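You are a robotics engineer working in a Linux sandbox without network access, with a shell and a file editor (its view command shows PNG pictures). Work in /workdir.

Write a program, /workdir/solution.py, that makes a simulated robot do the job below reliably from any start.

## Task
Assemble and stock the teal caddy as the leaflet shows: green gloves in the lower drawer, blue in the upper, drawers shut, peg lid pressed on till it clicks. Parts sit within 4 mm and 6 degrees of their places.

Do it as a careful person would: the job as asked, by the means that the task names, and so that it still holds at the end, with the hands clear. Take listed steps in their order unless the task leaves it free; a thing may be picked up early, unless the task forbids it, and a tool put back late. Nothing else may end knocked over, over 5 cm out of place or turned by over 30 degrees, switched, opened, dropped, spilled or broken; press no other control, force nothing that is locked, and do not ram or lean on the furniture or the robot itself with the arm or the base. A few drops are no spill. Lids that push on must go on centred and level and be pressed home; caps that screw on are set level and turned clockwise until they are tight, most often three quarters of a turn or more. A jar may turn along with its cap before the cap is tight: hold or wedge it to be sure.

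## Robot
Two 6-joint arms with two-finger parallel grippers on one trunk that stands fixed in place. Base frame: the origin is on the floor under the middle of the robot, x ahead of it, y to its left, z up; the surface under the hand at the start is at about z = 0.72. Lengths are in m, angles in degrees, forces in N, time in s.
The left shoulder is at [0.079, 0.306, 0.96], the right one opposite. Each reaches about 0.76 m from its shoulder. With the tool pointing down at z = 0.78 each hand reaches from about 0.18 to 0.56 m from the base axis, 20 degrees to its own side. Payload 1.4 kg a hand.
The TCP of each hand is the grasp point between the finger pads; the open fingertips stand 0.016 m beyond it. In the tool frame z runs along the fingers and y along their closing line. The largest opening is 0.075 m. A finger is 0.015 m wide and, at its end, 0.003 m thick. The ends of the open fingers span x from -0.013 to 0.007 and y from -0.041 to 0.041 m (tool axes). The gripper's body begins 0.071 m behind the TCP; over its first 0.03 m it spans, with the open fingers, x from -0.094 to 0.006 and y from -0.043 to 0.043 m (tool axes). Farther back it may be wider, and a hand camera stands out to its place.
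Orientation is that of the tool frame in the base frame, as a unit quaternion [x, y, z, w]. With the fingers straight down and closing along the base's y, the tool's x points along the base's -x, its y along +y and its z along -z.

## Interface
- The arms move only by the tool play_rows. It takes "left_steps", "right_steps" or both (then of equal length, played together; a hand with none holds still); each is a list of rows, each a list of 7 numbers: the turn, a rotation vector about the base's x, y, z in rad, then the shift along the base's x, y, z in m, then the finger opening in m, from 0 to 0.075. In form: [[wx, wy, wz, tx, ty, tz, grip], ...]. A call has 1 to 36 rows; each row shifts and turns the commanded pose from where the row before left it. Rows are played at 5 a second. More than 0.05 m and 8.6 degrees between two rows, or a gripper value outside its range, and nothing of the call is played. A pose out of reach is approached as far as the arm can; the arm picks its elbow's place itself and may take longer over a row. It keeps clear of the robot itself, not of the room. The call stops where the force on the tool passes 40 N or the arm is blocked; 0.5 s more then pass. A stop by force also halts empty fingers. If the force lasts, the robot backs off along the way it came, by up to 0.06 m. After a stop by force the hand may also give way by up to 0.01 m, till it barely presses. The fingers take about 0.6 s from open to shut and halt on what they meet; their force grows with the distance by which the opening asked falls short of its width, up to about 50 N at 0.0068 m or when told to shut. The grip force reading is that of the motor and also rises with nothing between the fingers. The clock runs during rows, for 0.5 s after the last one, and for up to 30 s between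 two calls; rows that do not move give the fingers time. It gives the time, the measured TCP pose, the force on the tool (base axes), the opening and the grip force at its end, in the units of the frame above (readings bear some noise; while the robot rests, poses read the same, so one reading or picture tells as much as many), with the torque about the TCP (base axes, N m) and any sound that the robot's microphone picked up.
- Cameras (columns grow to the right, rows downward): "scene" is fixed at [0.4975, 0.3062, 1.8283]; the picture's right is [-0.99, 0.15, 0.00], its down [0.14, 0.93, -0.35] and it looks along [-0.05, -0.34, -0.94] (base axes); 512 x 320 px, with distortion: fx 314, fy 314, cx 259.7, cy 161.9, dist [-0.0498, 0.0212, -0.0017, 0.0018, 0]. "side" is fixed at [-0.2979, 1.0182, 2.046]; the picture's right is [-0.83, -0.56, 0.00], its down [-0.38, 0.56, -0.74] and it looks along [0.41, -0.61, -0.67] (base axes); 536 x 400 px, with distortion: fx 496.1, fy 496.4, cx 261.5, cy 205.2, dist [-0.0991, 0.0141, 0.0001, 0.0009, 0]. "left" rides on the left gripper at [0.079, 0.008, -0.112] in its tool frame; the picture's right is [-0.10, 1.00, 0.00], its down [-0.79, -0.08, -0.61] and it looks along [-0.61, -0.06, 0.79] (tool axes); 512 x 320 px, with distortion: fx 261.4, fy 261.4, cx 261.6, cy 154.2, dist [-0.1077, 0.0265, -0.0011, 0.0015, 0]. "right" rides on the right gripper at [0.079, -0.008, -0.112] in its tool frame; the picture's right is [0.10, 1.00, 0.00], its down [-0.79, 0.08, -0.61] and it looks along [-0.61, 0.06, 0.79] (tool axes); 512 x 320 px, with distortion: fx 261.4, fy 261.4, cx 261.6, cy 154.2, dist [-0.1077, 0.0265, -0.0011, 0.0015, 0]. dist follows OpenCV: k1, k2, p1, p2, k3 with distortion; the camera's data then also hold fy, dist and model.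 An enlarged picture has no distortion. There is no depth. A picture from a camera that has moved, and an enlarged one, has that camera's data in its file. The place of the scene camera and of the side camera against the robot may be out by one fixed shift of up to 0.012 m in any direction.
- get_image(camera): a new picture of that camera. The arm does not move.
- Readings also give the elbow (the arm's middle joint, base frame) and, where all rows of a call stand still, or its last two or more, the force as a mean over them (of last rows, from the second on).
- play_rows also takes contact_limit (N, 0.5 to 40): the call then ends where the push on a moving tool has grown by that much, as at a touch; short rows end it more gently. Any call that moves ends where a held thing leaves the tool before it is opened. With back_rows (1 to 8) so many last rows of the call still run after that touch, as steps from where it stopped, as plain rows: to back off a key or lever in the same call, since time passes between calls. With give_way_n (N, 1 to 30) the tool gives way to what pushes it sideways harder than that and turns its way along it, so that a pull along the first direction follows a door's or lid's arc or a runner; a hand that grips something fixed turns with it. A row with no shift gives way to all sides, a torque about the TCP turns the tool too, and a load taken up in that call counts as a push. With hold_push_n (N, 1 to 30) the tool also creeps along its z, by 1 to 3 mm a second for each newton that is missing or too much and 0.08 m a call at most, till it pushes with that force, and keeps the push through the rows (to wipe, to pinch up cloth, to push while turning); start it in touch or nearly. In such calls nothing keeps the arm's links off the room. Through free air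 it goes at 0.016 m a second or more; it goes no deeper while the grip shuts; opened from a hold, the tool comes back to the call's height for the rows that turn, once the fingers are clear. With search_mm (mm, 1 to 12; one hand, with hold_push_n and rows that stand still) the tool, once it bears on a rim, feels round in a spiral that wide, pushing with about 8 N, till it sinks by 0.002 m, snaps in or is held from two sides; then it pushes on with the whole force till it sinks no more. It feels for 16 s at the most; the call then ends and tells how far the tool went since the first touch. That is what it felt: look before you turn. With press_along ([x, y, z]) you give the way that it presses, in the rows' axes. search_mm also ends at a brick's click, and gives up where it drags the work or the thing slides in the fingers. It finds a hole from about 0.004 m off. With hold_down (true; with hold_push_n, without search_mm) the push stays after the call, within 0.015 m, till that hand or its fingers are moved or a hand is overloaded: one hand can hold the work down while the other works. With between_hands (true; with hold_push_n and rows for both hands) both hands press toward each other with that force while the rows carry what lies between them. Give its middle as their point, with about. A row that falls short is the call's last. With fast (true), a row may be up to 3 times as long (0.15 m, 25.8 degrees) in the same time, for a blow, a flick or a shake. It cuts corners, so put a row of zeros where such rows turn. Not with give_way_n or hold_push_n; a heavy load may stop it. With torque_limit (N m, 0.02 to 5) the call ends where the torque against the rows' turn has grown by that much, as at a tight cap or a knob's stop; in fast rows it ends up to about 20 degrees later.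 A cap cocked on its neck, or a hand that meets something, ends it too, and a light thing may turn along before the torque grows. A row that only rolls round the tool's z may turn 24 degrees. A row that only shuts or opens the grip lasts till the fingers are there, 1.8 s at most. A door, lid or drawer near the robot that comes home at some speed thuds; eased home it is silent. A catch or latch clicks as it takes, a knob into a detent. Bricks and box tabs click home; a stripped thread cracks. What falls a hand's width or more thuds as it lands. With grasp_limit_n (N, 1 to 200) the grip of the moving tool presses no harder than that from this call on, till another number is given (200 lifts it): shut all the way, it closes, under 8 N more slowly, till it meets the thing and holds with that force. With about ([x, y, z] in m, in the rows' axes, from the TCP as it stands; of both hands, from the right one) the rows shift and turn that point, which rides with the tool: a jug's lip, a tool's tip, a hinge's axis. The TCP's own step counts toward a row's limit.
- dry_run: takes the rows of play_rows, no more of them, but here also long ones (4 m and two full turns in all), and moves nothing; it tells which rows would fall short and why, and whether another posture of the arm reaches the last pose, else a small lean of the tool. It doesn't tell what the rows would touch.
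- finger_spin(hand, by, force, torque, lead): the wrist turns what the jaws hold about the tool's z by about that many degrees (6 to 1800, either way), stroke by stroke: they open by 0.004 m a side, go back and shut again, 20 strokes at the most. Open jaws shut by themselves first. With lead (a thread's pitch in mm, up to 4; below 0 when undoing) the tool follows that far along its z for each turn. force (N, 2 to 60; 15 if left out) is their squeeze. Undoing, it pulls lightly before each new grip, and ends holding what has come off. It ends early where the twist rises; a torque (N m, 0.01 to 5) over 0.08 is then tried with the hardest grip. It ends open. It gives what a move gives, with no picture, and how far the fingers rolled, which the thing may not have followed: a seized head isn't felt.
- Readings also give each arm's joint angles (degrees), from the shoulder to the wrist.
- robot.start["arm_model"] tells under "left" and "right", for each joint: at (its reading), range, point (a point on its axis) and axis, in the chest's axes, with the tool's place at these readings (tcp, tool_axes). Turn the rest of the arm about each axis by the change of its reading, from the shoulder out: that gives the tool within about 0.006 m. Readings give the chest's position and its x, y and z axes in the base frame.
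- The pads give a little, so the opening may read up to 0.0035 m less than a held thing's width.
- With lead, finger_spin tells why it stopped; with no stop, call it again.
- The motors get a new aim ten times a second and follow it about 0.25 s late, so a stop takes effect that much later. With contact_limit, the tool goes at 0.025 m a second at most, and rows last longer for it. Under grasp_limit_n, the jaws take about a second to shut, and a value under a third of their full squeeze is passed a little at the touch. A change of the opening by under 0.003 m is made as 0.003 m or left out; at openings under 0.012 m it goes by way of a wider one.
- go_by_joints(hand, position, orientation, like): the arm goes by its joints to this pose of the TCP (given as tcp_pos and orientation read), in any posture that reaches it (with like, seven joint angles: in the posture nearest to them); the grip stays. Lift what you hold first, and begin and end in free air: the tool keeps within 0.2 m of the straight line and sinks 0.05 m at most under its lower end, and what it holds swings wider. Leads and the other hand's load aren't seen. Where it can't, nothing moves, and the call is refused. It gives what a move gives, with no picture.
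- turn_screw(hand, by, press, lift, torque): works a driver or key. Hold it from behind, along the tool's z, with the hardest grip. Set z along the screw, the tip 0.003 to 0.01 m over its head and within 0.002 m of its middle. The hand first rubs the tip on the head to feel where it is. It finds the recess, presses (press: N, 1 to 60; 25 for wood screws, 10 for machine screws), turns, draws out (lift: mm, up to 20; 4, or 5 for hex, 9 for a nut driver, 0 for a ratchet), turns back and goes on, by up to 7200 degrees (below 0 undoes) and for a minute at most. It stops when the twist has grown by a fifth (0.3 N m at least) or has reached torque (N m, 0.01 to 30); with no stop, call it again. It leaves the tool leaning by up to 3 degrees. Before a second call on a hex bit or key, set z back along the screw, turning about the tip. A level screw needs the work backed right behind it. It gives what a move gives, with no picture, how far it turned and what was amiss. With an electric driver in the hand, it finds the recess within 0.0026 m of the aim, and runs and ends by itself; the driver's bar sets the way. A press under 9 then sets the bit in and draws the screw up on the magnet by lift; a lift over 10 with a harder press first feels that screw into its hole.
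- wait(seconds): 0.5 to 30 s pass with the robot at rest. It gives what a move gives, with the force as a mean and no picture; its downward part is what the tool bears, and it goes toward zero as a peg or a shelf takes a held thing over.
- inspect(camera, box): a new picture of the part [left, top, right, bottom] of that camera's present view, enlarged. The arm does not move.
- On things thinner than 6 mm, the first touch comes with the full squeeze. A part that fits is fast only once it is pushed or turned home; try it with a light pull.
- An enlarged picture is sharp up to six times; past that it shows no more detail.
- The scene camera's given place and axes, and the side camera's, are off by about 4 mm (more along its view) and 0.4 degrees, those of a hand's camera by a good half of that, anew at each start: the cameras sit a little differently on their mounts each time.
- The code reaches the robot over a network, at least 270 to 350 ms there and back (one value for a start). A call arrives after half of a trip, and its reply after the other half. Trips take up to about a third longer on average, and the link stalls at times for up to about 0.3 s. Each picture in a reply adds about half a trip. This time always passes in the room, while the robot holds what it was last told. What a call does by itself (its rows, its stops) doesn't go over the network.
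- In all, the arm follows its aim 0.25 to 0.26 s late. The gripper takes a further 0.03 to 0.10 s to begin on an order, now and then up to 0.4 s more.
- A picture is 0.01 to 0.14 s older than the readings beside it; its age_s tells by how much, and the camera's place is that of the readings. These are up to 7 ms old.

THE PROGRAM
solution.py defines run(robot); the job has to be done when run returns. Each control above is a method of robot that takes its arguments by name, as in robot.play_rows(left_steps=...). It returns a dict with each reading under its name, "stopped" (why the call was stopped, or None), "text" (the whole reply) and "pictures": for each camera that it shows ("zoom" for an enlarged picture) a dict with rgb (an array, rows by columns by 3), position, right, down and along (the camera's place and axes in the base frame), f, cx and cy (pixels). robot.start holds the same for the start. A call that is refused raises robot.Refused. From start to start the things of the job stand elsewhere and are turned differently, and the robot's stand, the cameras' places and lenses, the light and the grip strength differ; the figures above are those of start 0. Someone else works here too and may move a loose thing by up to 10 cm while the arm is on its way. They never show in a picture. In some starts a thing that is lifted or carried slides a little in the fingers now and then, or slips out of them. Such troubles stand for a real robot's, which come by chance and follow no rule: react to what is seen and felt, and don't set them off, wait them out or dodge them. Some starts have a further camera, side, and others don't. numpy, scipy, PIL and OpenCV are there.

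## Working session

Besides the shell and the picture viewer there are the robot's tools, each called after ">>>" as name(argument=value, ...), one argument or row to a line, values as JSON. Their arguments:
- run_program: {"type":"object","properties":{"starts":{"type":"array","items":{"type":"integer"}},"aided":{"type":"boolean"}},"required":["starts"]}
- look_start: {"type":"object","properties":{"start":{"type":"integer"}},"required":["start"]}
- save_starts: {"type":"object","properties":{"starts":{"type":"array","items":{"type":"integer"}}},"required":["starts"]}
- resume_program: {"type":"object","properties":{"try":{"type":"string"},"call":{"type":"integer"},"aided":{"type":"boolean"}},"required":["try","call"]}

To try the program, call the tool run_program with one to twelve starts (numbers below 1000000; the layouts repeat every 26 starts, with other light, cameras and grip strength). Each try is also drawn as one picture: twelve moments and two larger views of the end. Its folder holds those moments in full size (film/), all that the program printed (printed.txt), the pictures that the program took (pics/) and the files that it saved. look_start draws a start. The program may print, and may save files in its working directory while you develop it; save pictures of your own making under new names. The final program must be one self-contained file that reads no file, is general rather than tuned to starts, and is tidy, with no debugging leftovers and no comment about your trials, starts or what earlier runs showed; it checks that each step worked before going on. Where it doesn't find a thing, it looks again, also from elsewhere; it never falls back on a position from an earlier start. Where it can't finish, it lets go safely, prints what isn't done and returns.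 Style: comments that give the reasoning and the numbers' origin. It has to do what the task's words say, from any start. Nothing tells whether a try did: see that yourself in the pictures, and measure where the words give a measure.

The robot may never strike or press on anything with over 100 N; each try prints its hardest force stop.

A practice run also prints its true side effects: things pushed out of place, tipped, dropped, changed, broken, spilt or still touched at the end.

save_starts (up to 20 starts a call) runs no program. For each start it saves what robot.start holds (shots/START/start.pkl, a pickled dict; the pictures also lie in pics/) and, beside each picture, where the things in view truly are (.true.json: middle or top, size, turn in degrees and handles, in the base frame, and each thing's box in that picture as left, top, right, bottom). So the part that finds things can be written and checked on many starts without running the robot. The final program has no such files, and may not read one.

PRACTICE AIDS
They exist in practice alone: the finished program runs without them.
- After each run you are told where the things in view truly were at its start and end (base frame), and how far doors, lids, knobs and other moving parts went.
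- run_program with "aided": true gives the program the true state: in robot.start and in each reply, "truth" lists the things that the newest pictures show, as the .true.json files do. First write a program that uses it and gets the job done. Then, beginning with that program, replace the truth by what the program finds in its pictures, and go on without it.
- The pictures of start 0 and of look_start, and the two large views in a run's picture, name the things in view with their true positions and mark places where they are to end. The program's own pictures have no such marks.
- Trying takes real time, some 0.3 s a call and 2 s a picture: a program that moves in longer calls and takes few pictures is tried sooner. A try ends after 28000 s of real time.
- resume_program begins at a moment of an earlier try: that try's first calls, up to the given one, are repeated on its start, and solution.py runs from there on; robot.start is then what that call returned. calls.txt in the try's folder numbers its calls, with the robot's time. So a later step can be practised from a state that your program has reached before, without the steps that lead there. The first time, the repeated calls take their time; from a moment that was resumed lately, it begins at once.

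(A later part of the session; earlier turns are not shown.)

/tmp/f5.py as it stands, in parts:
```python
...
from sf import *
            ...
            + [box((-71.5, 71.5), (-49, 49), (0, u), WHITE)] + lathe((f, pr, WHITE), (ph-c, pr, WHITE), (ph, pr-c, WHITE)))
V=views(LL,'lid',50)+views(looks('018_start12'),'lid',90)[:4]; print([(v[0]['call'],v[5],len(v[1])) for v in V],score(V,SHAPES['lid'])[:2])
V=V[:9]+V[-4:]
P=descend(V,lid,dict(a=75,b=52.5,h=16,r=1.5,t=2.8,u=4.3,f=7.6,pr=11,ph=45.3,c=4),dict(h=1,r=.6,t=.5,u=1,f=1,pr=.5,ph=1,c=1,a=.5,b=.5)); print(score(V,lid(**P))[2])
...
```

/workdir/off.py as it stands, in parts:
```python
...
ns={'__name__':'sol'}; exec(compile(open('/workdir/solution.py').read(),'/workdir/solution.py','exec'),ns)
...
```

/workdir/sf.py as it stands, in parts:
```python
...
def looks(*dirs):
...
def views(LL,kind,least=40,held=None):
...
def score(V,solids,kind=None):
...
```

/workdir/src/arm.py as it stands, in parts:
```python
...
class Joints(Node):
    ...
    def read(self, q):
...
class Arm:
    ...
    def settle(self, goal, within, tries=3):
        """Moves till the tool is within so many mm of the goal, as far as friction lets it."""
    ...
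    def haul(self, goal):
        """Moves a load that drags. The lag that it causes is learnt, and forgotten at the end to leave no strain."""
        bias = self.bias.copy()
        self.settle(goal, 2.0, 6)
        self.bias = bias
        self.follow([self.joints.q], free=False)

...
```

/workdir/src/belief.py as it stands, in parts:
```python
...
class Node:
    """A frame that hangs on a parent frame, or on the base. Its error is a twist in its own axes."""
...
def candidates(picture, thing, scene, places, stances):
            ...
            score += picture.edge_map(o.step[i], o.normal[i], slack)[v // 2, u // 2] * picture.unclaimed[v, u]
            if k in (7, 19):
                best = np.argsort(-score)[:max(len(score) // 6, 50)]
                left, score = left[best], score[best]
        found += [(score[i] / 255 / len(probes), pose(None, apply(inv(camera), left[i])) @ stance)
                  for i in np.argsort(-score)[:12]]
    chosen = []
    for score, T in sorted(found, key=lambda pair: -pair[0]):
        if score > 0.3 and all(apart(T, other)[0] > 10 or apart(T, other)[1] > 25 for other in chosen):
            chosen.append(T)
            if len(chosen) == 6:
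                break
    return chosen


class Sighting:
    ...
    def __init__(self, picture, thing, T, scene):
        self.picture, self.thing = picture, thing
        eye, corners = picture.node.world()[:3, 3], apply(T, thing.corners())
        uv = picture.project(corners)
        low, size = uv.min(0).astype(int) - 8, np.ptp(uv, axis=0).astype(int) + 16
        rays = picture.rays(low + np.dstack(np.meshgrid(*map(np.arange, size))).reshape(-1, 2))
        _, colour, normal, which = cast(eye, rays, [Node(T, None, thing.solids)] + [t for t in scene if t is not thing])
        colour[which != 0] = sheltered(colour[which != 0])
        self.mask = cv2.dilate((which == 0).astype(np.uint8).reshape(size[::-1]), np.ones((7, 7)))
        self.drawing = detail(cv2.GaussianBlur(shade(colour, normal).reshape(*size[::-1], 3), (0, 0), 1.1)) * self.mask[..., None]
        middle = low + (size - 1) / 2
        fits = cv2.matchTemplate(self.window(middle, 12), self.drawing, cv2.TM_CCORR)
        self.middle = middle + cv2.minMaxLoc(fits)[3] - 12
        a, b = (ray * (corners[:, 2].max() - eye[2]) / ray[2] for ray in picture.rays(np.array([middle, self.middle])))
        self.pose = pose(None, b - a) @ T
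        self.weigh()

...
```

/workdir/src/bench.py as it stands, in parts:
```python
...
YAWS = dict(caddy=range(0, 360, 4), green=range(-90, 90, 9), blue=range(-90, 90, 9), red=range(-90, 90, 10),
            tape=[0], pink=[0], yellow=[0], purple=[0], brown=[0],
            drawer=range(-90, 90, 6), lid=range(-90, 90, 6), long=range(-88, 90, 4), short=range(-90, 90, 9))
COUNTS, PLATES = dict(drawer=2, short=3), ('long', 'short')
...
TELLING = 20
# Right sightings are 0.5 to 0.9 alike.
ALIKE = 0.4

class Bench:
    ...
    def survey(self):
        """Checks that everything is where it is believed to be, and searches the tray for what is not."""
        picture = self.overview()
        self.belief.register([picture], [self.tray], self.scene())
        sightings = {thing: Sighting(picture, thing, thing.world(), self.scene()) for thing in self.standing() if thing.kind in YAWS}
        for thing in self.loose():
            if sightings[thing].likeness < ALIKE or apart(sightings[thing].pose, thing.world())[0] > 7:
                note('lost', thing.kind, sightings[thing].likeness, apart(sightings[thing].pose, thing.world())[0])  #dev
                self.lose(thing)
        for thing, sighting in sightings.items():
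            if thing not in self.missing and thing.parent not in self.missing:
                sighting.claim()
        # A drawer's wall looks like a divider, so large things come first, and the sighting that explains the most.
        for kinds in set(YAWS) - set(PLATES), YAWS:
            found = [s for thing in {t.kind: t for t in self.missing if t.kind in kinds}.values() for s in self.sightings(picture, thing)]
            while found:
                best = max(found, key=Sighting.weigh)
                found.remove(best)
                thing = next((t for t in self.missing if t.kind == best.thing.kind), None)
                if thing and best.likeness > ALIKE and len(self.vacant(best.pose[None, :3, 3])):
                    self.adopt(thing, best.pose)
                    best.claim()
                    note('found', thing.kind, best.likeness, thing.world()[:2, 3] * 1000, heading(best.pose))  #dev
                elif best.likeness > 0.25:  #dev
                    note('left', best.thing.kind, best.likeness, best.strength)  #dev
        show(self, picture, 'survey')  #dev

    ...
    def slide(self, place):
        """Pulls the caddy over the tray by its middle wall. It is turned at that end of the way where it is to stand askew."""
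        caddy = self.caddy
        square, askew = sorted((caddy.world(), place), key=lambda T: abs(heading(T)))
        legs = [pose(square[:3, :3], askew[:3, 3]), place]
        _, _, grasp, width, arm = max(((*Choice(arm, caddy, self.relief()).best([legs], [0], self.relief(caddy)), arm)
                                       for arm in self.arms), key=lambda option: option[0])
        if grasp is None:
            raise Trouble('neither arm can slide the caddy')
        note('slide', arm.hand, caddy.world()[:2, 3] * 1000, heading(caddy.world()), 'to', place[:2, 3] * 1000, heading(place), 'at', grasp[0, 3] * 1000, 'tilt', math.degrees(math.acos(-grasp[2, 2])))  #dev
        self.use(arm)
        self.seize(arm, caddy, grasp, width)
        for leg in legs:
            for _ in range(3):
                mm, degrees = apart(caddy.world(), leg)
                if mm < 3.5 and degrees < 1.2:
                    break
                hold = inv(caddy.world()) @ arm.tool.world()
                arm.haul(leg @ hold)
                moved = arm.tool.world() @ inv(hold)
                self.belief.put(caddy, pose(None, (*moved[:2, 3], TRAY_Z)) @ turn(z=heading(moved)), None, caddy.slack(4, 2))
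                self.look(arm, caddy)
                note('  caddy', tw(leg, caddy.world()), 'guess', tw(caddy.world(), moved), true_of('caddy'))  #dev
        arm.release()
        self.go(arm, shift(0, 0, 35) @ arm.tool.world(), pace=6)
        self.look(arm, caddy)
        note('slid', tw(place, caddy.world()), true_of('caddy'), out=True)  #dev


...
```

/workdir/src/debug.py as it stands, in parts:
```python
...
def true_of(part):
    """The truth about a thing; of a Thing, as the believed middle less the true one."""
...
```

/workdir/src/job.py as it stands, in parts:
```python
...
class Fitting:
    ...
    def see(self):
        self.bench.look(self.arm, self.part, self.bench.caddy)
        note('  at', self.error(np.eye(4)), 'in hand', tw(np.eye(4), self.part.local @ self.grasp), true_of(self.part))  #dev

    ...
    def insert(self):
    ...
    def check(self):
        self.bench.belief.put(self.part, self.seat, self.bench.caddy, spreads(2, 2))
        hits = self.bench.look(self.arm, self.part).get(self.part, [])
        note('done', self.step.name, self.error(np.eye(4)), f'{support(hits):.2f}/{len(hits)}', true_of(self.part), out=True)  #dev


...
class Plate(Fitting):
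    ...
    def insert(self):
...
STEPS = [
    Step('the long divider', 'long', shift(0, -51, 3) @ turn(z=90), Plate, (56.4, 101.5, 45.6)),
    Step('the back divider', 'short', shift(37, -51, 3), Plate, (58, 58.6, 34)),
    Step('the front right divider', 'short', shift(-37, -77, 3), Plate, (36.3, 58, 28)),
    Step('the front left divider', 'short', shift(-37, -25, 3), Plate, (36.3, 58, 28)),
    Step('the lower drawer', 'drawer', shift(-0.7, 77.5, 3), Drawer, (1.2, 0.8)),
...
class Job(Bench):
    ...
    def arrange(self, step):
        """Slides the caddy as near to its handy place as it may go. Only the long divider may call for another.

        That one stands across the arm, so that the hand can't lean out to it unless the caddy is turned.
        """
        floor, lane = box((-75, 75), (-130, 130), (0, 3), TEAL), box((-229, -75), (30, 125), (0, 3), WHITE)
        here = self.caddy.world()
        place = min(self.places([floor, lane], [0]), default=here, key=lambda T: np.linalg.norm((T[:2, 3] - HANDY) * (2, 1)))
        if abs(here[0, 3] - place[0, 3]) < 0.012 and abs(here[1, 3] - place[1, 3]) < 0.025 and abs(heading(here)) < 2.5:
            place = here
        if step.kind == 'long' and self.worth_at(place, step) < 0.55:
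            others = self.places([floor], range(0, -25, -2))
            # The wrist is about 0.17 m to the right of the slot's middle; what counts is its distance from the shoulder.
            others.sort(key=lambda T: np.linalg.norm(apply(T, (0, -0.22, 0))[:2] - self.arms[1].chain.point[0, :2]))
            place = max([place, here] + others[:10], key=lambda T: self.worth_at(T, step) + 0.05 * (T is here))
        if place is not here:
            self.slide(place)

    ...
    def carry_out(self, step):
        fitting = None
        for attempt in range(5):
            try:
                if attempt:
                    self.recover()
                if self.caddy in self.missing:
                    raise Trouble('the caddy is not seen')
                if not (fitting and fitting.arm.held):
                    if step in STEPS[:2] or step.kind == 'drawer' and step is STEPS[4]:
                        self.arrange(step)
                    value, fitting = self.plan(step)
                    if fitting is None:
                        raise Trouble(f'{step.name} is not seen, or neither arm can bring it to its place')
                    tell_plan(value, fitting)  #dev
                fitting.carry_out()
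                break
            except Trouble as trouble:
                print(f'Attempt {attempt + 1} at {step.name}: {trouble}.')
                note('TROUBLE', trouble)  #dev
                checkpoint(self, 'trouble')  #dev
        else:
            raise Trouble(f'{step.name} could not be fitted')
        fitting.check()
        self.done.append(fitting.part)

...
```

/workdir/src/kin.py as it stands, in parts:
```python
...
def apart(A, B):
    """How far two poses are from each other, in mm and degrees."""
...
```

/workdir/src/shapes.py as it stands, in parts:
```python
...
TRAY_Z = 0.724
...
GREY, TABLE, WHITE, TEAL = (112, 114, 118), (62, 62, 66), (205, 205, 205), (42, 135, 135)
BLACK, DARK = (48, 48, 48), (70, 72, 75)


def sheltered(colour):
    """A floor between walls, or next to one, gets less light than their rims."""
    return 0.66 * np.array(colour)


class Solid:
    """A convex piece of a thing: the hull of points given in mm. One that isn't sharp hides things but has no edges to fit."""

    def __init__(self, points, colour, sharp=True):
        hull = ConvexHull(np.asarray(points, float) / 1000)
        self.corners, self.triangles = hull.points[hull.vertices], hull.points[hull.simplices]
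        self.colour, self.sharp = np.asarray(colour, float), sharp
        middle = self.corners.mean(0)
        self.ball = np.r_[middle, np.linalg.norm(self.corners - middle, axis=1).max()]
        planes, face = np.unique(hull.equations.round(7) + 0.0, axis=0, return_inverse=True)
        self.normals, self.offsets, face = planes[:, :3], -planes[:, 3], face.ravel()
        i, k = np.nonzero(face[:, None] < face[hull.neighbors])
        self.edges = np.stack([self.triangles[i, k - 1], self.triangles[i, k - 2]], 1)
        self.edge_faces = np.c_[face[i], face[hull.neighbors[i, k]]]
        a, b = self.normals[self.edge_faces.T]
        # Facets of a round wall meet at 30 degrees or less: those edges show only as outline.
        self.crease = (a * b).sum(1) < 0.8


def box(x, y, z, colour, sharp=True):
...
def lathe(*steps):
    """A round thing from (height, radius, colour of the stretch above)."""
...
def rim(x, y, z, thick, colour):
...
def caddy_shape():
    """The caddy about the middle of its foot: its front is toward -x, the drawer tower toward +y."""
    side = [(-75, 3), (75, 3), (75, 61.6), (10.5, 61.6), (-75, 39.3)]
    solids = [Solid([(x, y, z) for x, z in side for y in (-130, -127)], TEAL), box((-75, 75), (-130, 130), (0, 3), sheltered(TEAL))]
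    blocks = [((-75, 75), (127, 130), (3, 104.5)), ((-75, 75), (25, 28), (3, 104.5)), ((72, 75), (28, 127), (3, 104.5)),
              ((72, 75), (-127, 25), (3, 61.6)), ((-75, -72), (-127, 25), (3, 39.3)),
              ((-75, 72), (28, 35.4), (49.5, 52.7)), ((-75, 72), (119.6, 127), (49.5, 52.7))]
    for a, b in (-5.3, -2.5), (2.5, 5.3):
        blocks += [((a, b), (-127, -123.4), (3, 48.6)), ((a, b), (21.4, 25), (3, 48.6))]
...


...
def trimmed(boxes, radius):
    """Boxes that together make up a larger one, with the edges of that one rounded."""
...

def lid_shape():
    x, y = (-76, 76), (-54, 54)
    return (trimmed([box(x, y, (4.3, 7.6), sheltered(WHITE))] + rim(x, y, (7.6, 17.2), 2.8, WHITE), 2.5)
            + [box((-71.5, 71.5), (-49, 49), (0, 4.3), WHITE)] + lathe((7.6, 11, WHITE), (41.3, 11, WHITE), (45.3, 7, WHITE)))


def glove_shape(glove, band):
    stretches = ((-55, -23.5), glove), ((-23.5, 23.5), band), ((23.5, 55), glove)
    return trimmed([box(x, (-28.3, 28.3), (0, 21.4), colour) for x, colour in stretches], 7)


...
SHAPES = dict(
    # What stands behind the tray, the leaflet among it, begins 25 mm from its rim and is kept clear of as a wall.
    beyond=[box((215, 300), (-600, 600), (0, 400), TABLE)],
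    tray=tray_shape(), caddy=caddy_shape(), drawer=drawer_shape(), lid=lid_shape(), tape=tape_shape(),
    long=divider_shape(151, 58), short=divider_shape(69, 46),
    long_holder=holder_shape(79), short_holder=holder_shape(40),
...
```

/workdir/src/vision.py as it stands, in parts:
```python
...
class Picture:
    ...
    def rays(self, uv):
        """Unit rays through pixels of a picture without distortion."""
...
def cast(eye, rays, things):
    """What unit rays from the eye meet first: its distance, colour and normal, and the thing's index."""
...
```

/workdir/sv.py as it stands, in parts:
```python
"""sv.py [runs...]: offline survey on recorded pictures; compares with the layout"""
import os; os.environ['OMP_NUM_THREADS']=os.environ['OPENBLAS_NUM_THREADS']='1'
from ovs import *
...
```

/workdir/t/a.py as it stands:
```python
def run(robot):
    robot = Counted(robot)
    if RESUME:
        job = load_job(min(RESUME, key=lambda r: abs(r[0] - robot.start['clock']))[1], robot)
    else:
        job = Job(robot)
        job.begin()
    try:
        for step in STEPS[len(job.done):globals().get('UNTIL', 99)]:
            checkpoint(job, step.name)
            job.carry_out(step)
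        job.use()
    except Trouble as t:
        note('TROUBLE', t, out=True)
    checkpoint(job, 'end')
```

View /workdir/v/s1.png

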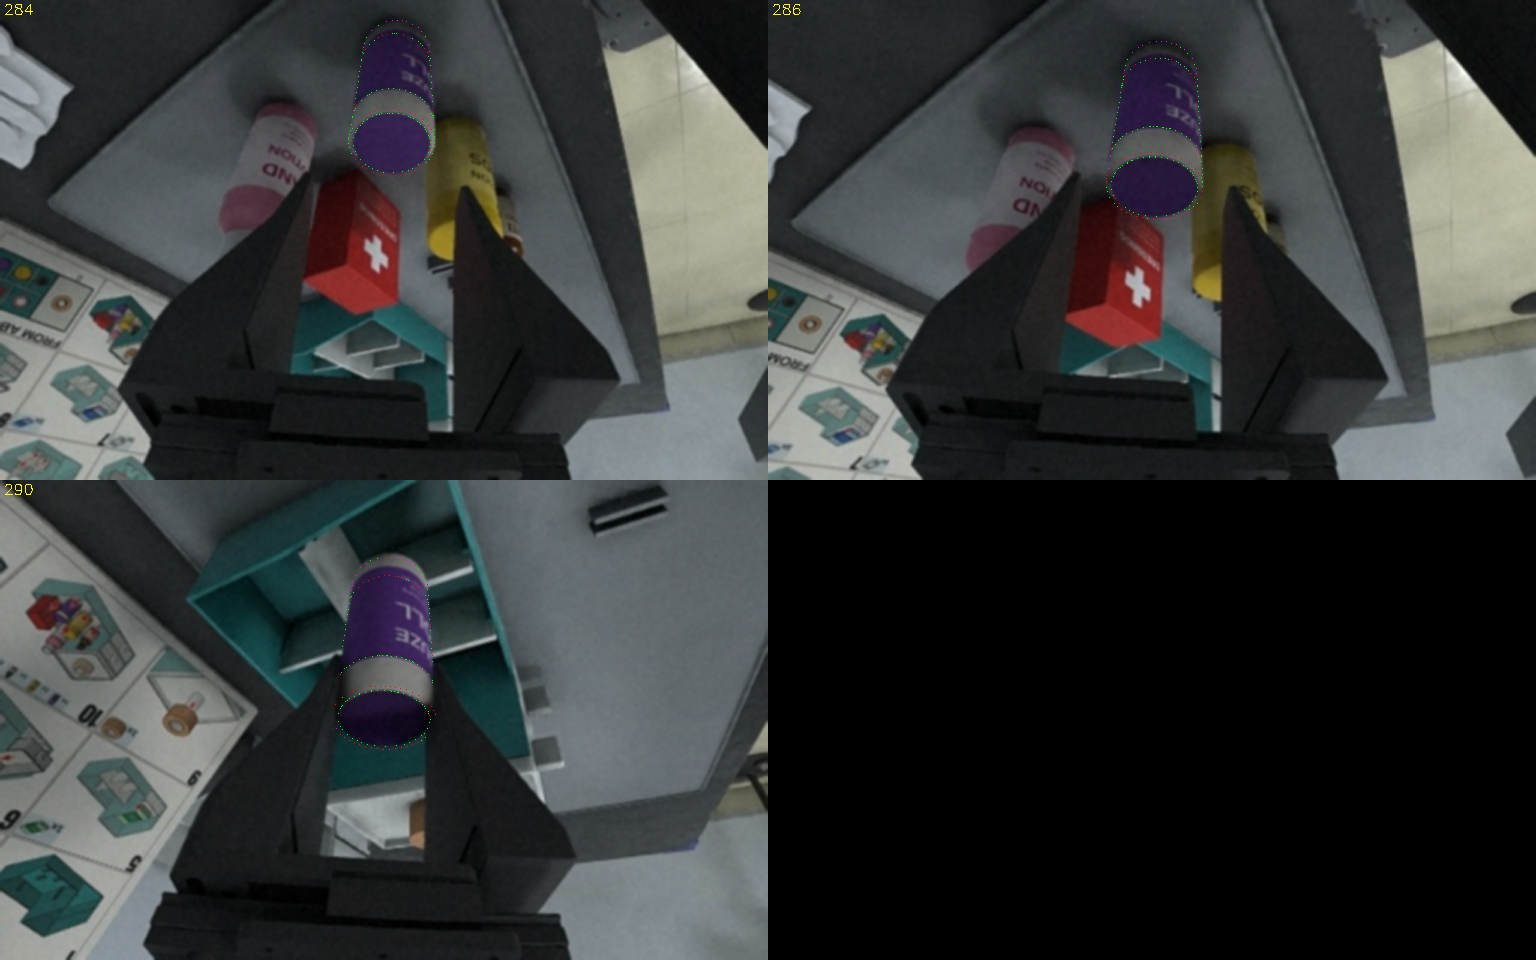

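```bash
cd /workdir && sed -i "s/+views(looks('018_start12'),'lid',90)\[:4\]//; s/^V=V\[:9\]+V\[-4:\]/V=V[:13]/" /tmp/f5.py; time python3 /tmp/f5.py
```

```text
[(236, False, 1), (238, False, 1), (240, False, 1), (245, True, 2), (248, True, 2), (251, True, 2), (254, True, 2), (257, True, 2), (260, False, 1), (272, False, 1), (274, False, 1), (276, False, 1), (278, False, 1), (281, False, 1), (290, False, 1), (303, False, 1), (305, False, 1), (309, False, 1), (311, False, 1), (313, False, 1), (315, False, 1), (318, False, 1), (320, False, 1), (322, False, 1), (326, False, 1), (328, False, 1)] (np.float64(0.49469573491763036), np.int64(6053))
{'a': 75, 'b': 52.5, 'h': 16, 'r': 1.5, 't': 2.8, 'u': 4.3, 'f': 7.6, 'pr': 11, 'ph': 45.3, 'c': 4} 0.447
{'a': 75, 'b': 52.5, 'h': 17.0, 'r': 2.1, 't': 1.3, 'u': 6.3, 'f': 4.6, 'pr': 11, 'ph': 43.3, 'c': 4} 0.64
{'a': 75, 'b': 52.5, 'h': 17.5, 'r': 2.4, 't': 1.3, 'u': 6.8, 'f': 4.6, 'pr': 11.25, 'ph': 44.8, 'c': 4} 0.711
[[ 0.07 -0.07  0.01 -0.03  0.01  0.15]
 [ 0.1   0.24 -0.04  0.04  0.1   0.  ]
 [-1.09 -1.02  0.13  0.05 -0.01 -0.46]
 [-0.73 -0.73 -0.21  0.13  0.1  -0.3 ]
 [-0.43 -0.54 -0.16  0.07  0.14 -0.4 ]
 [-0.65 -0.83 -0.22  0.2  -0.06 -0.36]
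 [ 0.09 -0.32 -0.6   0.16 -0.39 -0.44]
 [ 0.37 -0.08 -1.    0.26 -0.49 -0.53]
 [ 0.12  0.19 -0.09  0.02  0.07 -0.12]
 [-0.76  0.78  0.11 -0.09  0.1  -0.05]
 [-0.94  0.7  -0.05 -0.05  0.02 -0.03]
 [-0.89  1.48  0.12 -0.1   0.05  0.01]
 [-0.82  1.63 -0.07 -0.08  0.02 -0.06]]
real	0m50.187s
user	1m3.617s
sys	0m0.212s
```

```bash
cd /workdir && sed -i '/^P=descend/d; s/^sheet.*/print(score(V,lid())[:2]); sheet(V,lid(h=17),"s1.png",[1,3,5,7],1.5)/' /tmp/f5.py; python3 /tmp/f5.py | tail -1
```

```text
(np.float64(0.4469358987761333), np.int64(4402))
```

View /workdir/v/s1.png

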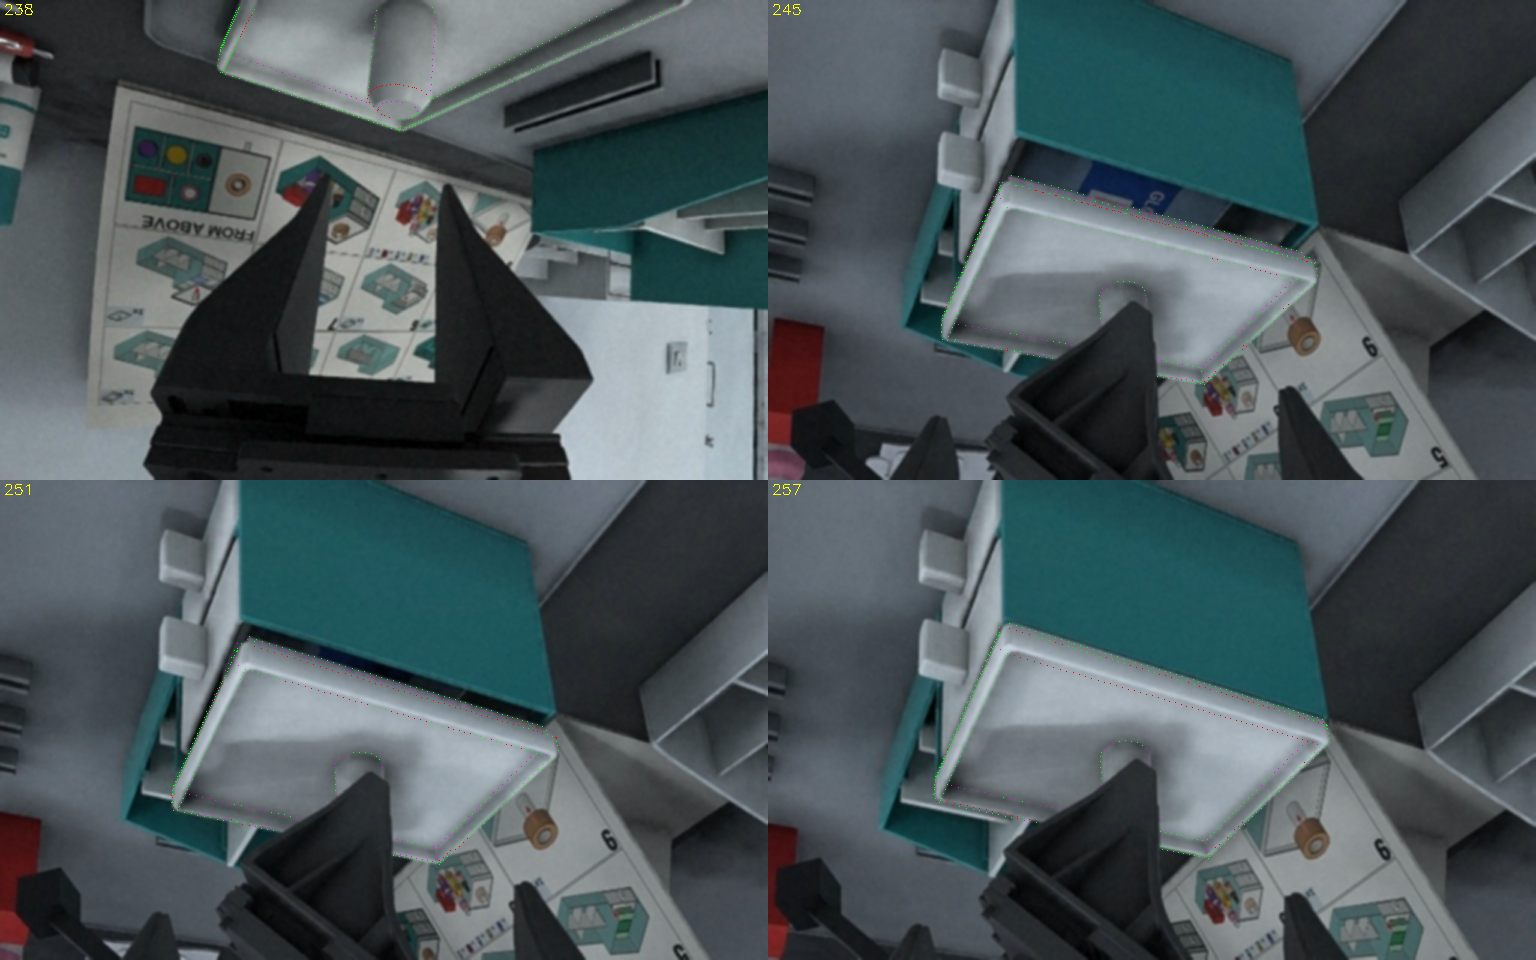

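```bash
cd /workdir && cat > /tmp/f5.py <<'E'
import sys; sys.path.insert(0,'/workdir')
from sf import *
LL=looks('025_start21')
def lid(a=75,b=52.5,h=16,r=1.5,t=2.8,u=4.3,f=7.6,pr=11,ph=45.3,c=4):
    x, y = (-a, a), (-b, b)
    return (trimmed([box(x, y, (u, f), sheltered(WHITE))] + rim(x, y, (f, h), t, WHITE), r)
            + [box((-71.5, 71.5), (-49, 49), (0, u), WHITE)] + lathe((f, pr, WHITE), (ph-c, pr, WHITE), (ph, pr-c, WHITE)))
V=views(LL,'lid',50)[:13]
for kw in [dict(h=h,t=t,u=u) for h in (14,15,16,17) for t in (2,2.8) for u in (4.3,5.5)]+[dict(h=15,t=2.2,u=5,r=r) for r in (0.6,1,2)]:
    s,n,m=score(V,lid(**kw)); print(kw,round(s,3),n,round(s*n),m[:,2].mean().round(2))
E
python3 /tmp/f5.py
```

```text
{'h': 14, 't': 2, 'u': 4.3} 0.264 4283 1132 0.41
{'h': 14, 't': 2, 'u': 5.5} 0.269 3920 1056 0.32
{'h': 14, 't': 2.8, 'u': 4.3} 0.379 4338 1644 0.55
{'h': 14, 't': 2.8, 'u': 5.5} 0.358 3902 1398 0.48
{'h': 15, 't': 2, 'u': 4.3} 0.382 4324 1654 0.58
{'h': 15, 't': 2, 'u': 5.5} 0.35 3926 1372 0.54
{'h': 15, 't': 2.8, 'u': 4.3} 0.432 4355 1882 0.45
{'h': 15, 't': 2.8, 'u': 5.5} 0.432 3965 1714 0.41
{'h': 16, 't': 2, 'u': 4.3} 0.45 4352 1957 0.38
{'h': 16, 't': 2, 'u': 5.5} 0.453 4031 1827 0.33
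{'h': 16, 't': 2.8, 'u': 4.3} 0.447 4402 1967 0.26
{'h': 16, 't': 2.8, 'u': 5.5} 0.507 4100 2079 0.14
{'h': 17, 't': 2, 'u': 4.3} 0.464 4325 2007 0.21
{'h': 17, 't': 2, 'u': 5.5} 0.522 4093 2136 0.06
{'h': 17, 't': 2.8, 'u': 4.3} 0.46 4394 2023 0.04
{'h': 17, 't': 2.8, 'u': 5.5} 0.543 4108 2230 -0.12
{'h': 15, 't': 2.2, 'u': 5, 'r': 0.6} 0.413 4277 1765 0.42
{'h': 15, 't': 2.2, 'u': 5, 'r': 1} 0.397 4287 1703 0.47
{'h': 15, 't': 2.2, 'u': 5, 'r': 2} 0.369 4285 1581 0.56
```

```bash
cd /workdir && cat > /tmp/f6.py <<'E'
import sys; sys.path.insert(0,'/workdir')
import os; os.environ['OMP_NUM_THREADS']=os.environ['OPENBLAS_NUM_THREADS']='1'
from sf import *
LL=looks('025_start21','026_start0','026_start6')
def lid(k,h=17.2,u=5,r=2,t=2.8):
    x, y = (-75,75), (-52.5, 52.5)
    return (trimmed([box(x, y, (u, 7.6), k*np.array(WHITE))] + rim(x, y, (7.6, h), t, WHITE), r)
            + [box((-71.5, 71.5), (-49, 49), (0, u), WHITE)] + lathe((7.6, 11, WHITE), (41.3, 11, WHITE), (45.3, 7, WHITE)))
def rep(name,V,sol):
    S=[score([v],sol) for v in V]; s=np.array([x[0] for x in S]); print(name,'mean %.2f'%s.mean(),'low',np.sort(s)[:3],'n',int(np.mean([x[1] for x in S])),'move',np.abs([x[2][0] for x in S]).mean(0),flush=True)
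V=views(LL,'lid',50); V=V[:9]+V[-14::2]
for k in 1,0.8,0.66: rep(f'lid {k}',V,lid(k))
rep('lid h18',V,lid(0.8,18)); rep('lid r1.2',V,lid(0.8,r=1.2)); rep('lid r2.6',V,lid(0.8,r=2.6))
for kind in 'drawer','caddy':
    V=views(LL,kind,50); V=V[::max(1,len(V)//16)]
    for k in 1,0.8,0.66:
        ns['sheltered']=lambda c:k*np.array(c); rep(f'{kind} {k}',V,ns[kind+'_shape']())
E
python3 /tmp/f6.py
```

```text
lid 1 mean 0.66 low [0.48 0.54 0.55] n 144 move [0.45 0.64 0.16 0.09 0.13 0.28]
lid 0.8 mean 0.56 low [0.13 0.15 0.42] n 200 move [0.47 0.72 0.12 0.11 0.1  0.28]
lid 0.66 mean 0.49 low [0.1  0.11 0.35] n 239 move [0.42 0.71 0.15 0.11 0.13 0.32]
lid h18 mean 0.57 low [0.12 0.13 0.43] n 200 move [0.65 0.73 0.21 0.08 0.05 0.29]
lid r1.2 mean 0.55 low [0.16 0.21 0.24] n 158 move [0.44 0.89 0.16 0.11 0.09 0.34]
lid r2.6 mean 0.57 low [0.15 0.18 0.41] n 168 move [0.45 0.61 0.21 0.17 0.2  0.34]
drawer 1 mean 0.63 low [0.34 0.34 0.4 ] n 52 move [0.53 0.34 0.07 0.01 0.03 0.29]
drawer 0.8 mean 0.61 low [0.34 0.34 0.4 ] n 55 move [0.5  0.33 0.07 0.01 0.03 0.25]
drawer 0.66 mean 0.65 low [0.41 0.45 0.46] n 60 move [0.51 0.35 0.07 0.01 0.04 0.25]
caddy 1 mean 0.67 low [0.5  0.54 0.59] n 257 move [0.37 0.12 0.06 0.05 0.04 0.11]
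caddy 0.8 mean 0.67 low [0.47 0.54 0.59] n 248 move [0.37 0.13 0.06 0.05 0.04 0.11]
caddy 0.66 mean 0.65 low [0.49 0.5  0.59] n 270 move [0.38 0.14 0.06 0.06 0.04 0.12]
```

```bash
cd /workdir && python3 - <<'E'
def sub(f,a,b,n=1):
    s=open(f).read(); assert a in s,(f,a); open(f,'w').write(s.replace(a,b,n))
def between(f,a,b,new):
    s=open(f).read(); i=s.index(a); j=s.index(b,i); open(f,'w').write(s[:i]+new+s[j:])
between('src/shapes.py','def lid_shape','def glove_shape','''def lid_shape():
    """The lid over its plug. Its floor is sheltered only along the low rim."""
    x, y = (-75, 75), (-52.5, 52.5)
    return (trimmed([box(x, y, (5, 7.6), sheltered(WHITE))] + rim(x, y, (7.6, 17.2), 2.8, WHITE), 2)
            + [box((-71.5, 71.5), (-49, 49), (0, 5), WHITE), box((-67, 67), (-44.5, 44.5), (7, 7.7), WHITE, False)]
            + lathe((7.6, 11, WHITE), (41.3, 11, WHITE), (45.3, 7, WHITE)))


''')
sub('src/bench.py',"for kinds in set(YAWS) - set(PLATES), YAWS:","for kinds in set(YAWS) - set(PLATES), YAWS, YAWS:")
sub('src/belief.py',"if len(chosen) == 6:","if len(chosen) == 5:")
sub('src/belief.py',"apart(T, other)[0] > 10 or","apart(T, other)[0] > 25 or")
s=open('/tmp/f6.py').read(); open('/tmp/f6.py','w').write(s[:s.index('for k in 1,0.8')]+"rep('lid',V,SHAPES['lid'])\n")
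E
python3 build.py t/a.py; python3 /tmp/f6.py; python3 sv.py
```

```text
lid mean 0.45 low [0.15 0.16 0.2 ] n 223 move [0.5  0.92 0.14 0.12 0.11 0.3 ]
018_start10 23s blue:0.68 caddy:0.69 green:0.71  [('long', 0.57, 4.2), ('long', 0.57, 4.1)] err 6.7
018_start12 24s blue:0.69 green:0.72 red:0.73  [('long', 0.53, 3.9), ('lid', 0.38, 2.9)] err 4.0
018_start14 16s caddy:0.71 blue:0.72 drawer:0.72  [('long', 0.35, 3.0), ('lid', 0.34, 2.4)] err 6.9
018_start21 21s caddy:0.69 blue:0.71 red:0.74  [('long', 0.46, 3.1)] err 5.1
026_start0 16s caddy:0.63 blue:0.69 green:0.72  [('long', 0.34, 1.8), ('short', 0.27, 1.0)] err 4.7
026_start6 16s caddy:0.7 blue:0.71 red:0.73  [('long', 0.5, 2.3), ('drawer', 0.3, 2.5)] err 5.3
026_start7 16s drawer:0.67 blue:0.69 drawer:0.7  [('drawer', 0.46, 4.4), ('drawer', 0.45, 4.3)] err 3.4
027_start100 16s blue:0.68 red:0.71 caddy:0.72  [('long', 0.57, 3.2), ('long', 0.56, 3.1)] err 3.3
027_start101 14s blue:0.72 caddy:0.74 green:0.75  [('short', 0.48, 2.0), ('short', 0.45, 2.0)] err 5.6
027_start102 17s blue:0.68 green:0.72 caddy:0.73  [('lid', 0.41, 2.0)] err 4.1
027_start103 22s drawer:0.65 blue:0.69 caddy:0.69  [('short', 0.67, 2.9), ('long', 0.66, 4.3)] err 5.2
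027_start104 20s caddy:0.64 blue:0.71 green:0.73  [('short', 0.52, 2.5), ('short', 0.49, 2.2)] err 5.1
027_start105 20s caddy:0.7 blue:0.71 green:0.74  [('short', 0.52, 2.4), ('short', 0.51, 2.3)] err 5.3
027_start106 14s blue:0.68 caddy:0.7 green:0.71  [('long', 0.67, 4.0), ('long', 0.6, 3.8)] err 5.9
027_start109 16s blue:0.7 caddy:0.71 green:0.74  [('long', 0.28, 2.2)] err 5.0
027_start110 18s drawer:0.57 blue:0.63 drawer:0.65  [('long', 0.4, 4.6), ('long', 0.39, 4.5)] err 6.8
027_start114 21s caddy:0.62 blue:0.68 red:0.71  [('long', 0.61, 3.7), ('short', 0.58, 2.6)] err 3.3
027_start117 18s blue:0.7 caddy:0.7 brown:0.72  [('long', 0.55, 2.7), ('long', 0.54, 2.7)] err 4.7
027_start122 27s caddy:0.63 blue:0.67 drawer:0.7  [('long', 0.54, 4.1), ('long', 0.52, 3.9)] err 4.7
```

```bash
cd /workdir && python3 - <<'E'
def sub(f,a,b,n=1):
    s=open(f).read(); assert a in s,(f,a); open(f,'w').write(s.replace(a,b,n))
def between(f,a,b,new):
    s=open(f).read(); i=s.index(a); j=s.index(b,i); open(f,'w').write(s[:i]+new+s[j:])
between('src/shapes.py','def lid_shape','def glove_shape','''def lid_shape():
    x, y = (-75, 75), (-52.5, 52.5)
    return (trimmed([box(x, y, (5, 7.6), WHITE)] + rim(x, y, (7.6, 17.2), 2.8, WHITE), 2)
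            + [box((-71.5, 71.5), (-49, 49), (0, 5), WHITE)] + lathe((7.6, 11, WHITE), (41.3, 11, WHITE), (45.3, 7, WHITE)))


''')
sub('src/shapes.py',"""TEAL), box((-75, 75), (-130, 130), (0, 3), sheltered(TEAL))]
    blocks = [((-75, 75), (127""","""TEAL)]
    blocks = [((-75, 75), (-130, 130), (0, 3)),
              ((-75, 75), (127""")
between('src/shapes.py','\n\ndef sheltered','\n\nclass Solid','')
sub('src/shapes.py',"BLACK, DARK = (48, 48, 48), (70, 72, 75)\n","BLACK, DARK = (48, 48, 48), (70, 72, 75)\n# A drawer's floor gets less light than its rim.\nSHELTERED = (135, 135, 135)\n")
sub('src/shapes.py',"sheltered(WHITE)","SHELTERED")
sub('src/belief.py',"        colour[which != 0] = sheltered(colour[which != 0])\n","        # Floors next to a wall lie in its soft shadow.\n        colour[eye[2] + depth * rays[:, 2] < TRAY_Z + 0.009] *= 0.66\n")
sub('src/belief.py',"        _, colour, normal, which = cast(eye, rays, [Node(T","        depth, colour, normal, which = cast(eye, rays, [Node(T")
sub('src/bench.py',"# Right sightings are 0.5 to 0.9 alike.\nALIKE = 0.4","# Right sightings are 0.6 to 0.9 alike.\nALIKE = 0.48")
E
python3 build.py t/a.py; sed -n 1,12p src/shapes.py; python3 /tmp/f6.py; python3 sv.py
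```

```text
# ---------------------------------------------------------------- shapes

# The parts tray's floor: the table top at 0.72 and 4 mm of tray.
TRAY_Z = 0.724
# Colours as they show from above in neutral light, in which the tray is GREY.
GREY, TABLE, WHITE, TEAL = (112, 114, 118), (62, 62, 66), (205, 205, 205), (42, 135, 135)
BLACK, DARK = (48, 48, 48), (70, 72, 75)
# A drawer's floor gets less light than its rim.
SHELTERED = (135, 135, 135)

lid mean 0.56 low [0.23 0.42 0.45] n 177 move [0.54 0.54 0.19 0.11 0.12 0.23]
018_start10 24s caddy:0.67 blue:0.69 green:0.71  [('long', 0.58, 4.2), ('long', 0.58, 4.2)] err 6.7
018_start12 23s blue:0.69 green:0.72 red:0.74  [('long', 0.53, 4.0), ('lid', 0.46, 3.4)] err 4.0
018_start14 15s caddy:0.71 blue:0.72 green:0.76  [] err 6.5
018_start21 20s caddy:0.69 blue:0.71 pink:0.74  [('long', 0.47, 3.2)] err 5.1
026_start0 20s caddy:0.63 blue:0.69 pink:0.71  [('long', 0.33, 1.6)] err 4.7
026_start6 19s caddy:0.69 blue:0.71 red:0.73  [('lid', 0.4, 2.0), ('long', 0.36, 1.6)] err 5.3
026_start7 20s drawer:0.61 blue:0.68 drawer:0.72  [('long', 0.52, 2.8), ('lid', 0.35, 2.6)] err 3.4
027_start100 19s drawer:0.67 blue:0.69 drawer:0.69  [('long', 0.51, 2.8), ('long', 0.49, 2.6)] err 3.3
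027_start101 16s blue:0.71 caddy:0.74 green:0.75  [('short', 0.32, 1.3), ('lid', 0.32, 2.1)] err 5.6
027_start102 20s blue:0.68 drawer:0.68 drawer:0.7  [] err 4.1
027_start103 21s drawer:0.66 caddy:0.68 blue:0.69  [('short', 0.65, 2.8), ('short', 0.52, 2.9)] err 5.8
027_start104 23s caddy:0.65 blue:0.71 green:0.73  [('lid', 0.52, 4.2), ('short', 0.51, 2.4)] err 5.1
027_start105 20s caddy:0.7 blue:0.71 green:0.74  [('short', 0.53, 2.4), ('short', 0.5, 2.2)] err 5.3
027_start106 19s blue:0.68 caddy:0.7 red:0.71  [('long', 0.57, 3.2), ('long', 0.48, 2.8)] err 5.2
027_start109 14s blue:0.7 caddy:0.71 green:0.74  [('lid', 0.4, 2.8)] err 5.3
027_start110 16s drawer:0.53 blue:0.63 drawer:0.63  [('long', 0.45, 5.2), ('long', 0.34, 4.0)] err 6.9
027_start114 21s caddy:0.62 blue:0.68 green:0.72  [('short', 0.5, 2.1), ('long', 0.48, 2.7)] err 3.3
027_start117 19s caddy:0.69 blue:0.7 brown:0.73  [('long', 0.59, 3.1), ('long', 0.53, 3.0)] err 4.7
027_start122 24s caddy:0.63 blue:0.67 drawer:0.68  [('short', 0.53, 2.6), ('long', 0.51, 3.9)] err 4.7
```

```bash
cd /workdir
sed -n '/def sightings/,/def look/p' src/bench.py; sed -n '/def calibrate/,/def body/p' src/bench.py
```

```text
    def sightings(self, picture, thing):
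        """Where on the free part of the tray a thing might stand, each turned to fit best."""
        poses = candidates(picture, thing, [self.tray], self.vacant(grid(self.tray.world(), 185, 385)), [turn(z=yaw) for yaw in YAWS[thing.kind]])
        found = []
        # Only its small handle tells a drawer's front from its back.
        for T in poses + [T @ turn(z=180) for T in poses if thing.kind == 'drawer']:
            best = Sighting(picture, thing, T, self.scene())
            for degrees in (3, -3, 1.2, -1.2) * (not thing.round):
                while best.likeness > ALIKE / 2:
                    other = Sighting(picture, thing, turned(best.pose, degrees), self.scene())
                    if other.strength <= best.strength:
                        break
                    best = other
            found.append(best)
        return found

    def adopt(self, thing, T):
        """The camera's error is nearly the same for a thing and for the tray under it."""
        self.belief.put(thing, inv(self.tray.world()) @ T, self.tray, thing.slack(3, 1.5))
        self.belief.rehang(thing, None)
        self.missing.remove(thing)
        self.things.append(thing)
        if thing.kind in PLATES and thing.holder is None:
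            holder = thing.holder = self.new(thing.kind + '_holder')
            self.belief.put(holder, np.eye(4), thing, spreads([1, 0.3, 0.1], 0.3))
            self.belief.rehang(holder, None)
            self.things.append(holder)

    def vacant(self, places):
        """Those of the places on which nothing stands."""
        for t in self.loose():
            X = apply(inv(t.world()), places)
            places = places[~((X > t.low - 0.008) & (X < t.high + 0.008))[:, :2].all(1)]
        return places

    def find_tray(self):
        self.use()
        for _ in range(3):
            self.view = Picture(self.robot.get_image(camera='scene')['pictures']['scene'], self.overhead)
            saved, fits = self.belief.save(), []
            for T in candidates(self.view, self.tray, [], grid(pose(None, (0.55, 0, TRAY_Z)), 200, 300), [turn(z=yaw) for yaw in range(-30, 31, 2)]):
                self.belief.put(self.tray, T, None, self.tray.slack())
                fits.append((support(self.belief.fit([self.view], [self.tray], self.scene(), (6, 4, 3))[self.tray]), self.belief.save()))
                self.belief.restore(saved)
            score, state = max(fits, key=lambda fit: fit[0], default=(0, None))
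            if score > SEEN:
                return self.belief.restore(state)
        raise Trouble('the parts tray is not seen')

    def overview(self):
        """The tray from the scene camera, in tiles enlarged three times: about a pixel a millimetre."""
        self.use()
        uv = self.view.project(apply(self.tray.world(), list(itertools.product((-0.2, 0.2), (-0.4, 0.4), (0, 0.1)))))
        low, high, size = np.maximum(uv.min(0), 0), np.minimum(uv.max(0), self.view.size), self.view.size // 3
        corners = [np.linspace(min(a, b - s), b - s, math.ceil((b - a) / (0.93 * s))) for a, b, s in zip(low, high, size)]
        boxes = [np.r_[corner, corner + size].astype(int).tolist() for corner in itertools.product(*corners)]
        picture = Picture(mosaic([self.robot.inspect(camera='scene', box=b)['pictures']['zoom'] for b in boxes]), self.overhead)
        picture.detail = detail(picture.rgb)
        return picture

    def lose(self, thing):
        self.things.remove(thing)
        self.missing.append(thing)

    def survey(self):
        """Checks that everything is where it is believed to be, and searches the tray for what is not."""
        picture = self.overview()
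        self.belief.register([picture], [self.tray], self.scene())
        sightings = {thing: Sighting(picture, thing, thing.world(), self.scene()) for thing in self.standing() if thing.kind in YAWS}
        for thing in self.loose():
            if sightings[thing].likeness < ALIKE or apart(sightings[thing].pose, thing.world())[0] > 7:
                note('lost', thing.kind, sightings[thing].likeness, apart(sightings[thing].pose, thing.world())[0])  #dev
                self.lose(thing)
        for thing, sighting in sightings.items():
            if thing not in self.missing and thing.parent not in self.missing:
                sighting.claim()
        # A drawer's wall looks like a divider, so large things come first, and the sighting that explains the most.
        for kinds in set(YAWS) - set(PLATES), YAWS, YAWS:
            found = [s for thing in {t.kind: t for t in self.missing if t.kind in kinds}.values() for s in self.sightings(picture, thing)]
            while found:
                best = max(found, key=Sighting.weigh)
                found.remove(best)
                thing = next((t for t in self.missing if t.kind == best.thing.kind), None)
                if thing and best.likeness > ALIKE and len(self.vacant(best.pose[None, :3, 3])):
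                    self.adopt(thing, best.pose)
                    best.claim()
                    note('found', thing.kind, best.likeness, thing.world()[:2, 3] * 1000, heading(best.pose))  #dev
                elif best.likeness > 0.25:  #dev
                    note('left', best.thing.kind, best.likeness, best.strength)  #dev
        show(self, picture, 'survey')  #dev

    # ---- looking with a hand's camera

    def look(self, arm, *wanted):
    def calibrate(self, arm):
        """A few looks at the tray from well above it teach the belief the arm's errors."""
        self.use(arm)
        for x, y, z, azimuth, tilt in (-110, 180, 230, 0, 5), (-90, 130, 200, -35, 20), (-60, 200, 190, 20, 30), (-110, 90, 190, 0, 12):
            spot = pose(None, self.tray.world()[:3, 3]) @ shift(x, arm.side * y, z)
            views = [shift(-back, 0, 0) @ spot @ aim(arm.side * azimuth, tilt + back / 4) for back in range(0, 121, 20)]
            self.travel(arm, views[np.argmax(np.minimum(arm.ease(views), 0.7))])
            self.look(arm)

    # ---- moving

    def use(self, *arms):
        """Arms that aren't needed wait beside the trunk, out of the way and out of the scene camera's view."""
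        for arm in self.arms:
            if arm not in arms and not arm.parked:
                self.travel(arm, pose(None, (0.2, arm.side * 0.45, 0.96)) @ aim(arm.side * 45, 10))
                arm.parked, self.watcher = True, None

    def body(self, arm):
```

```bash
cd /workdir && cat > ed.py <<'E'
"""Helpers for editing the sources: from ed import *"""
def sub(f,a,b,n=1):
    f=f if '/' in f else f'/workdir/src/{f}.py'; s=open(f).read(); assert a in s,(f,a); open(f,'w').write(s.replace(a,b,n))
def span(f,a,b,new):
    f=f if '/' in f else f'/workdir/src/{f}.py'; s=open(f).read(); i=s.index(a); j=s.index(b,i) if b else len(s); open(f,'w').write(s[:i]+new+s[j:])
E
python3 - <<'E'
from ed import *
sub('arm',"self.settle(goal, 2.0, 6)","self.settle(goal, 2.0, 4)")
sub('job',"+ 0.05 * (T is here))","+ 0.15 * (T is here))")
sub('job',"if step in STEPS[:2] or step.kind == 'drawer' and step is STEPS[4]:","if not self.done or step.kind in ('short', 'drawer'):")
sub('job',", true_of(self.part), out=True)",", true_of(self.part))")
sub('bench',", true_of('caddy'), out=True)",", true_of('caddy'))")
E
python3 build.py t/a.py; time N=1 python3 /tmp/p1.py 6 | tail -8
```

```text
=== stand 6 (670, -310)
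  slide [-16. -20.] -18;(2.5s)
long r 0.67 az0 t50 x-45 h0 y0 | 
real	0m3.769s
user	0m4.844s
sys	0m0.300s
```

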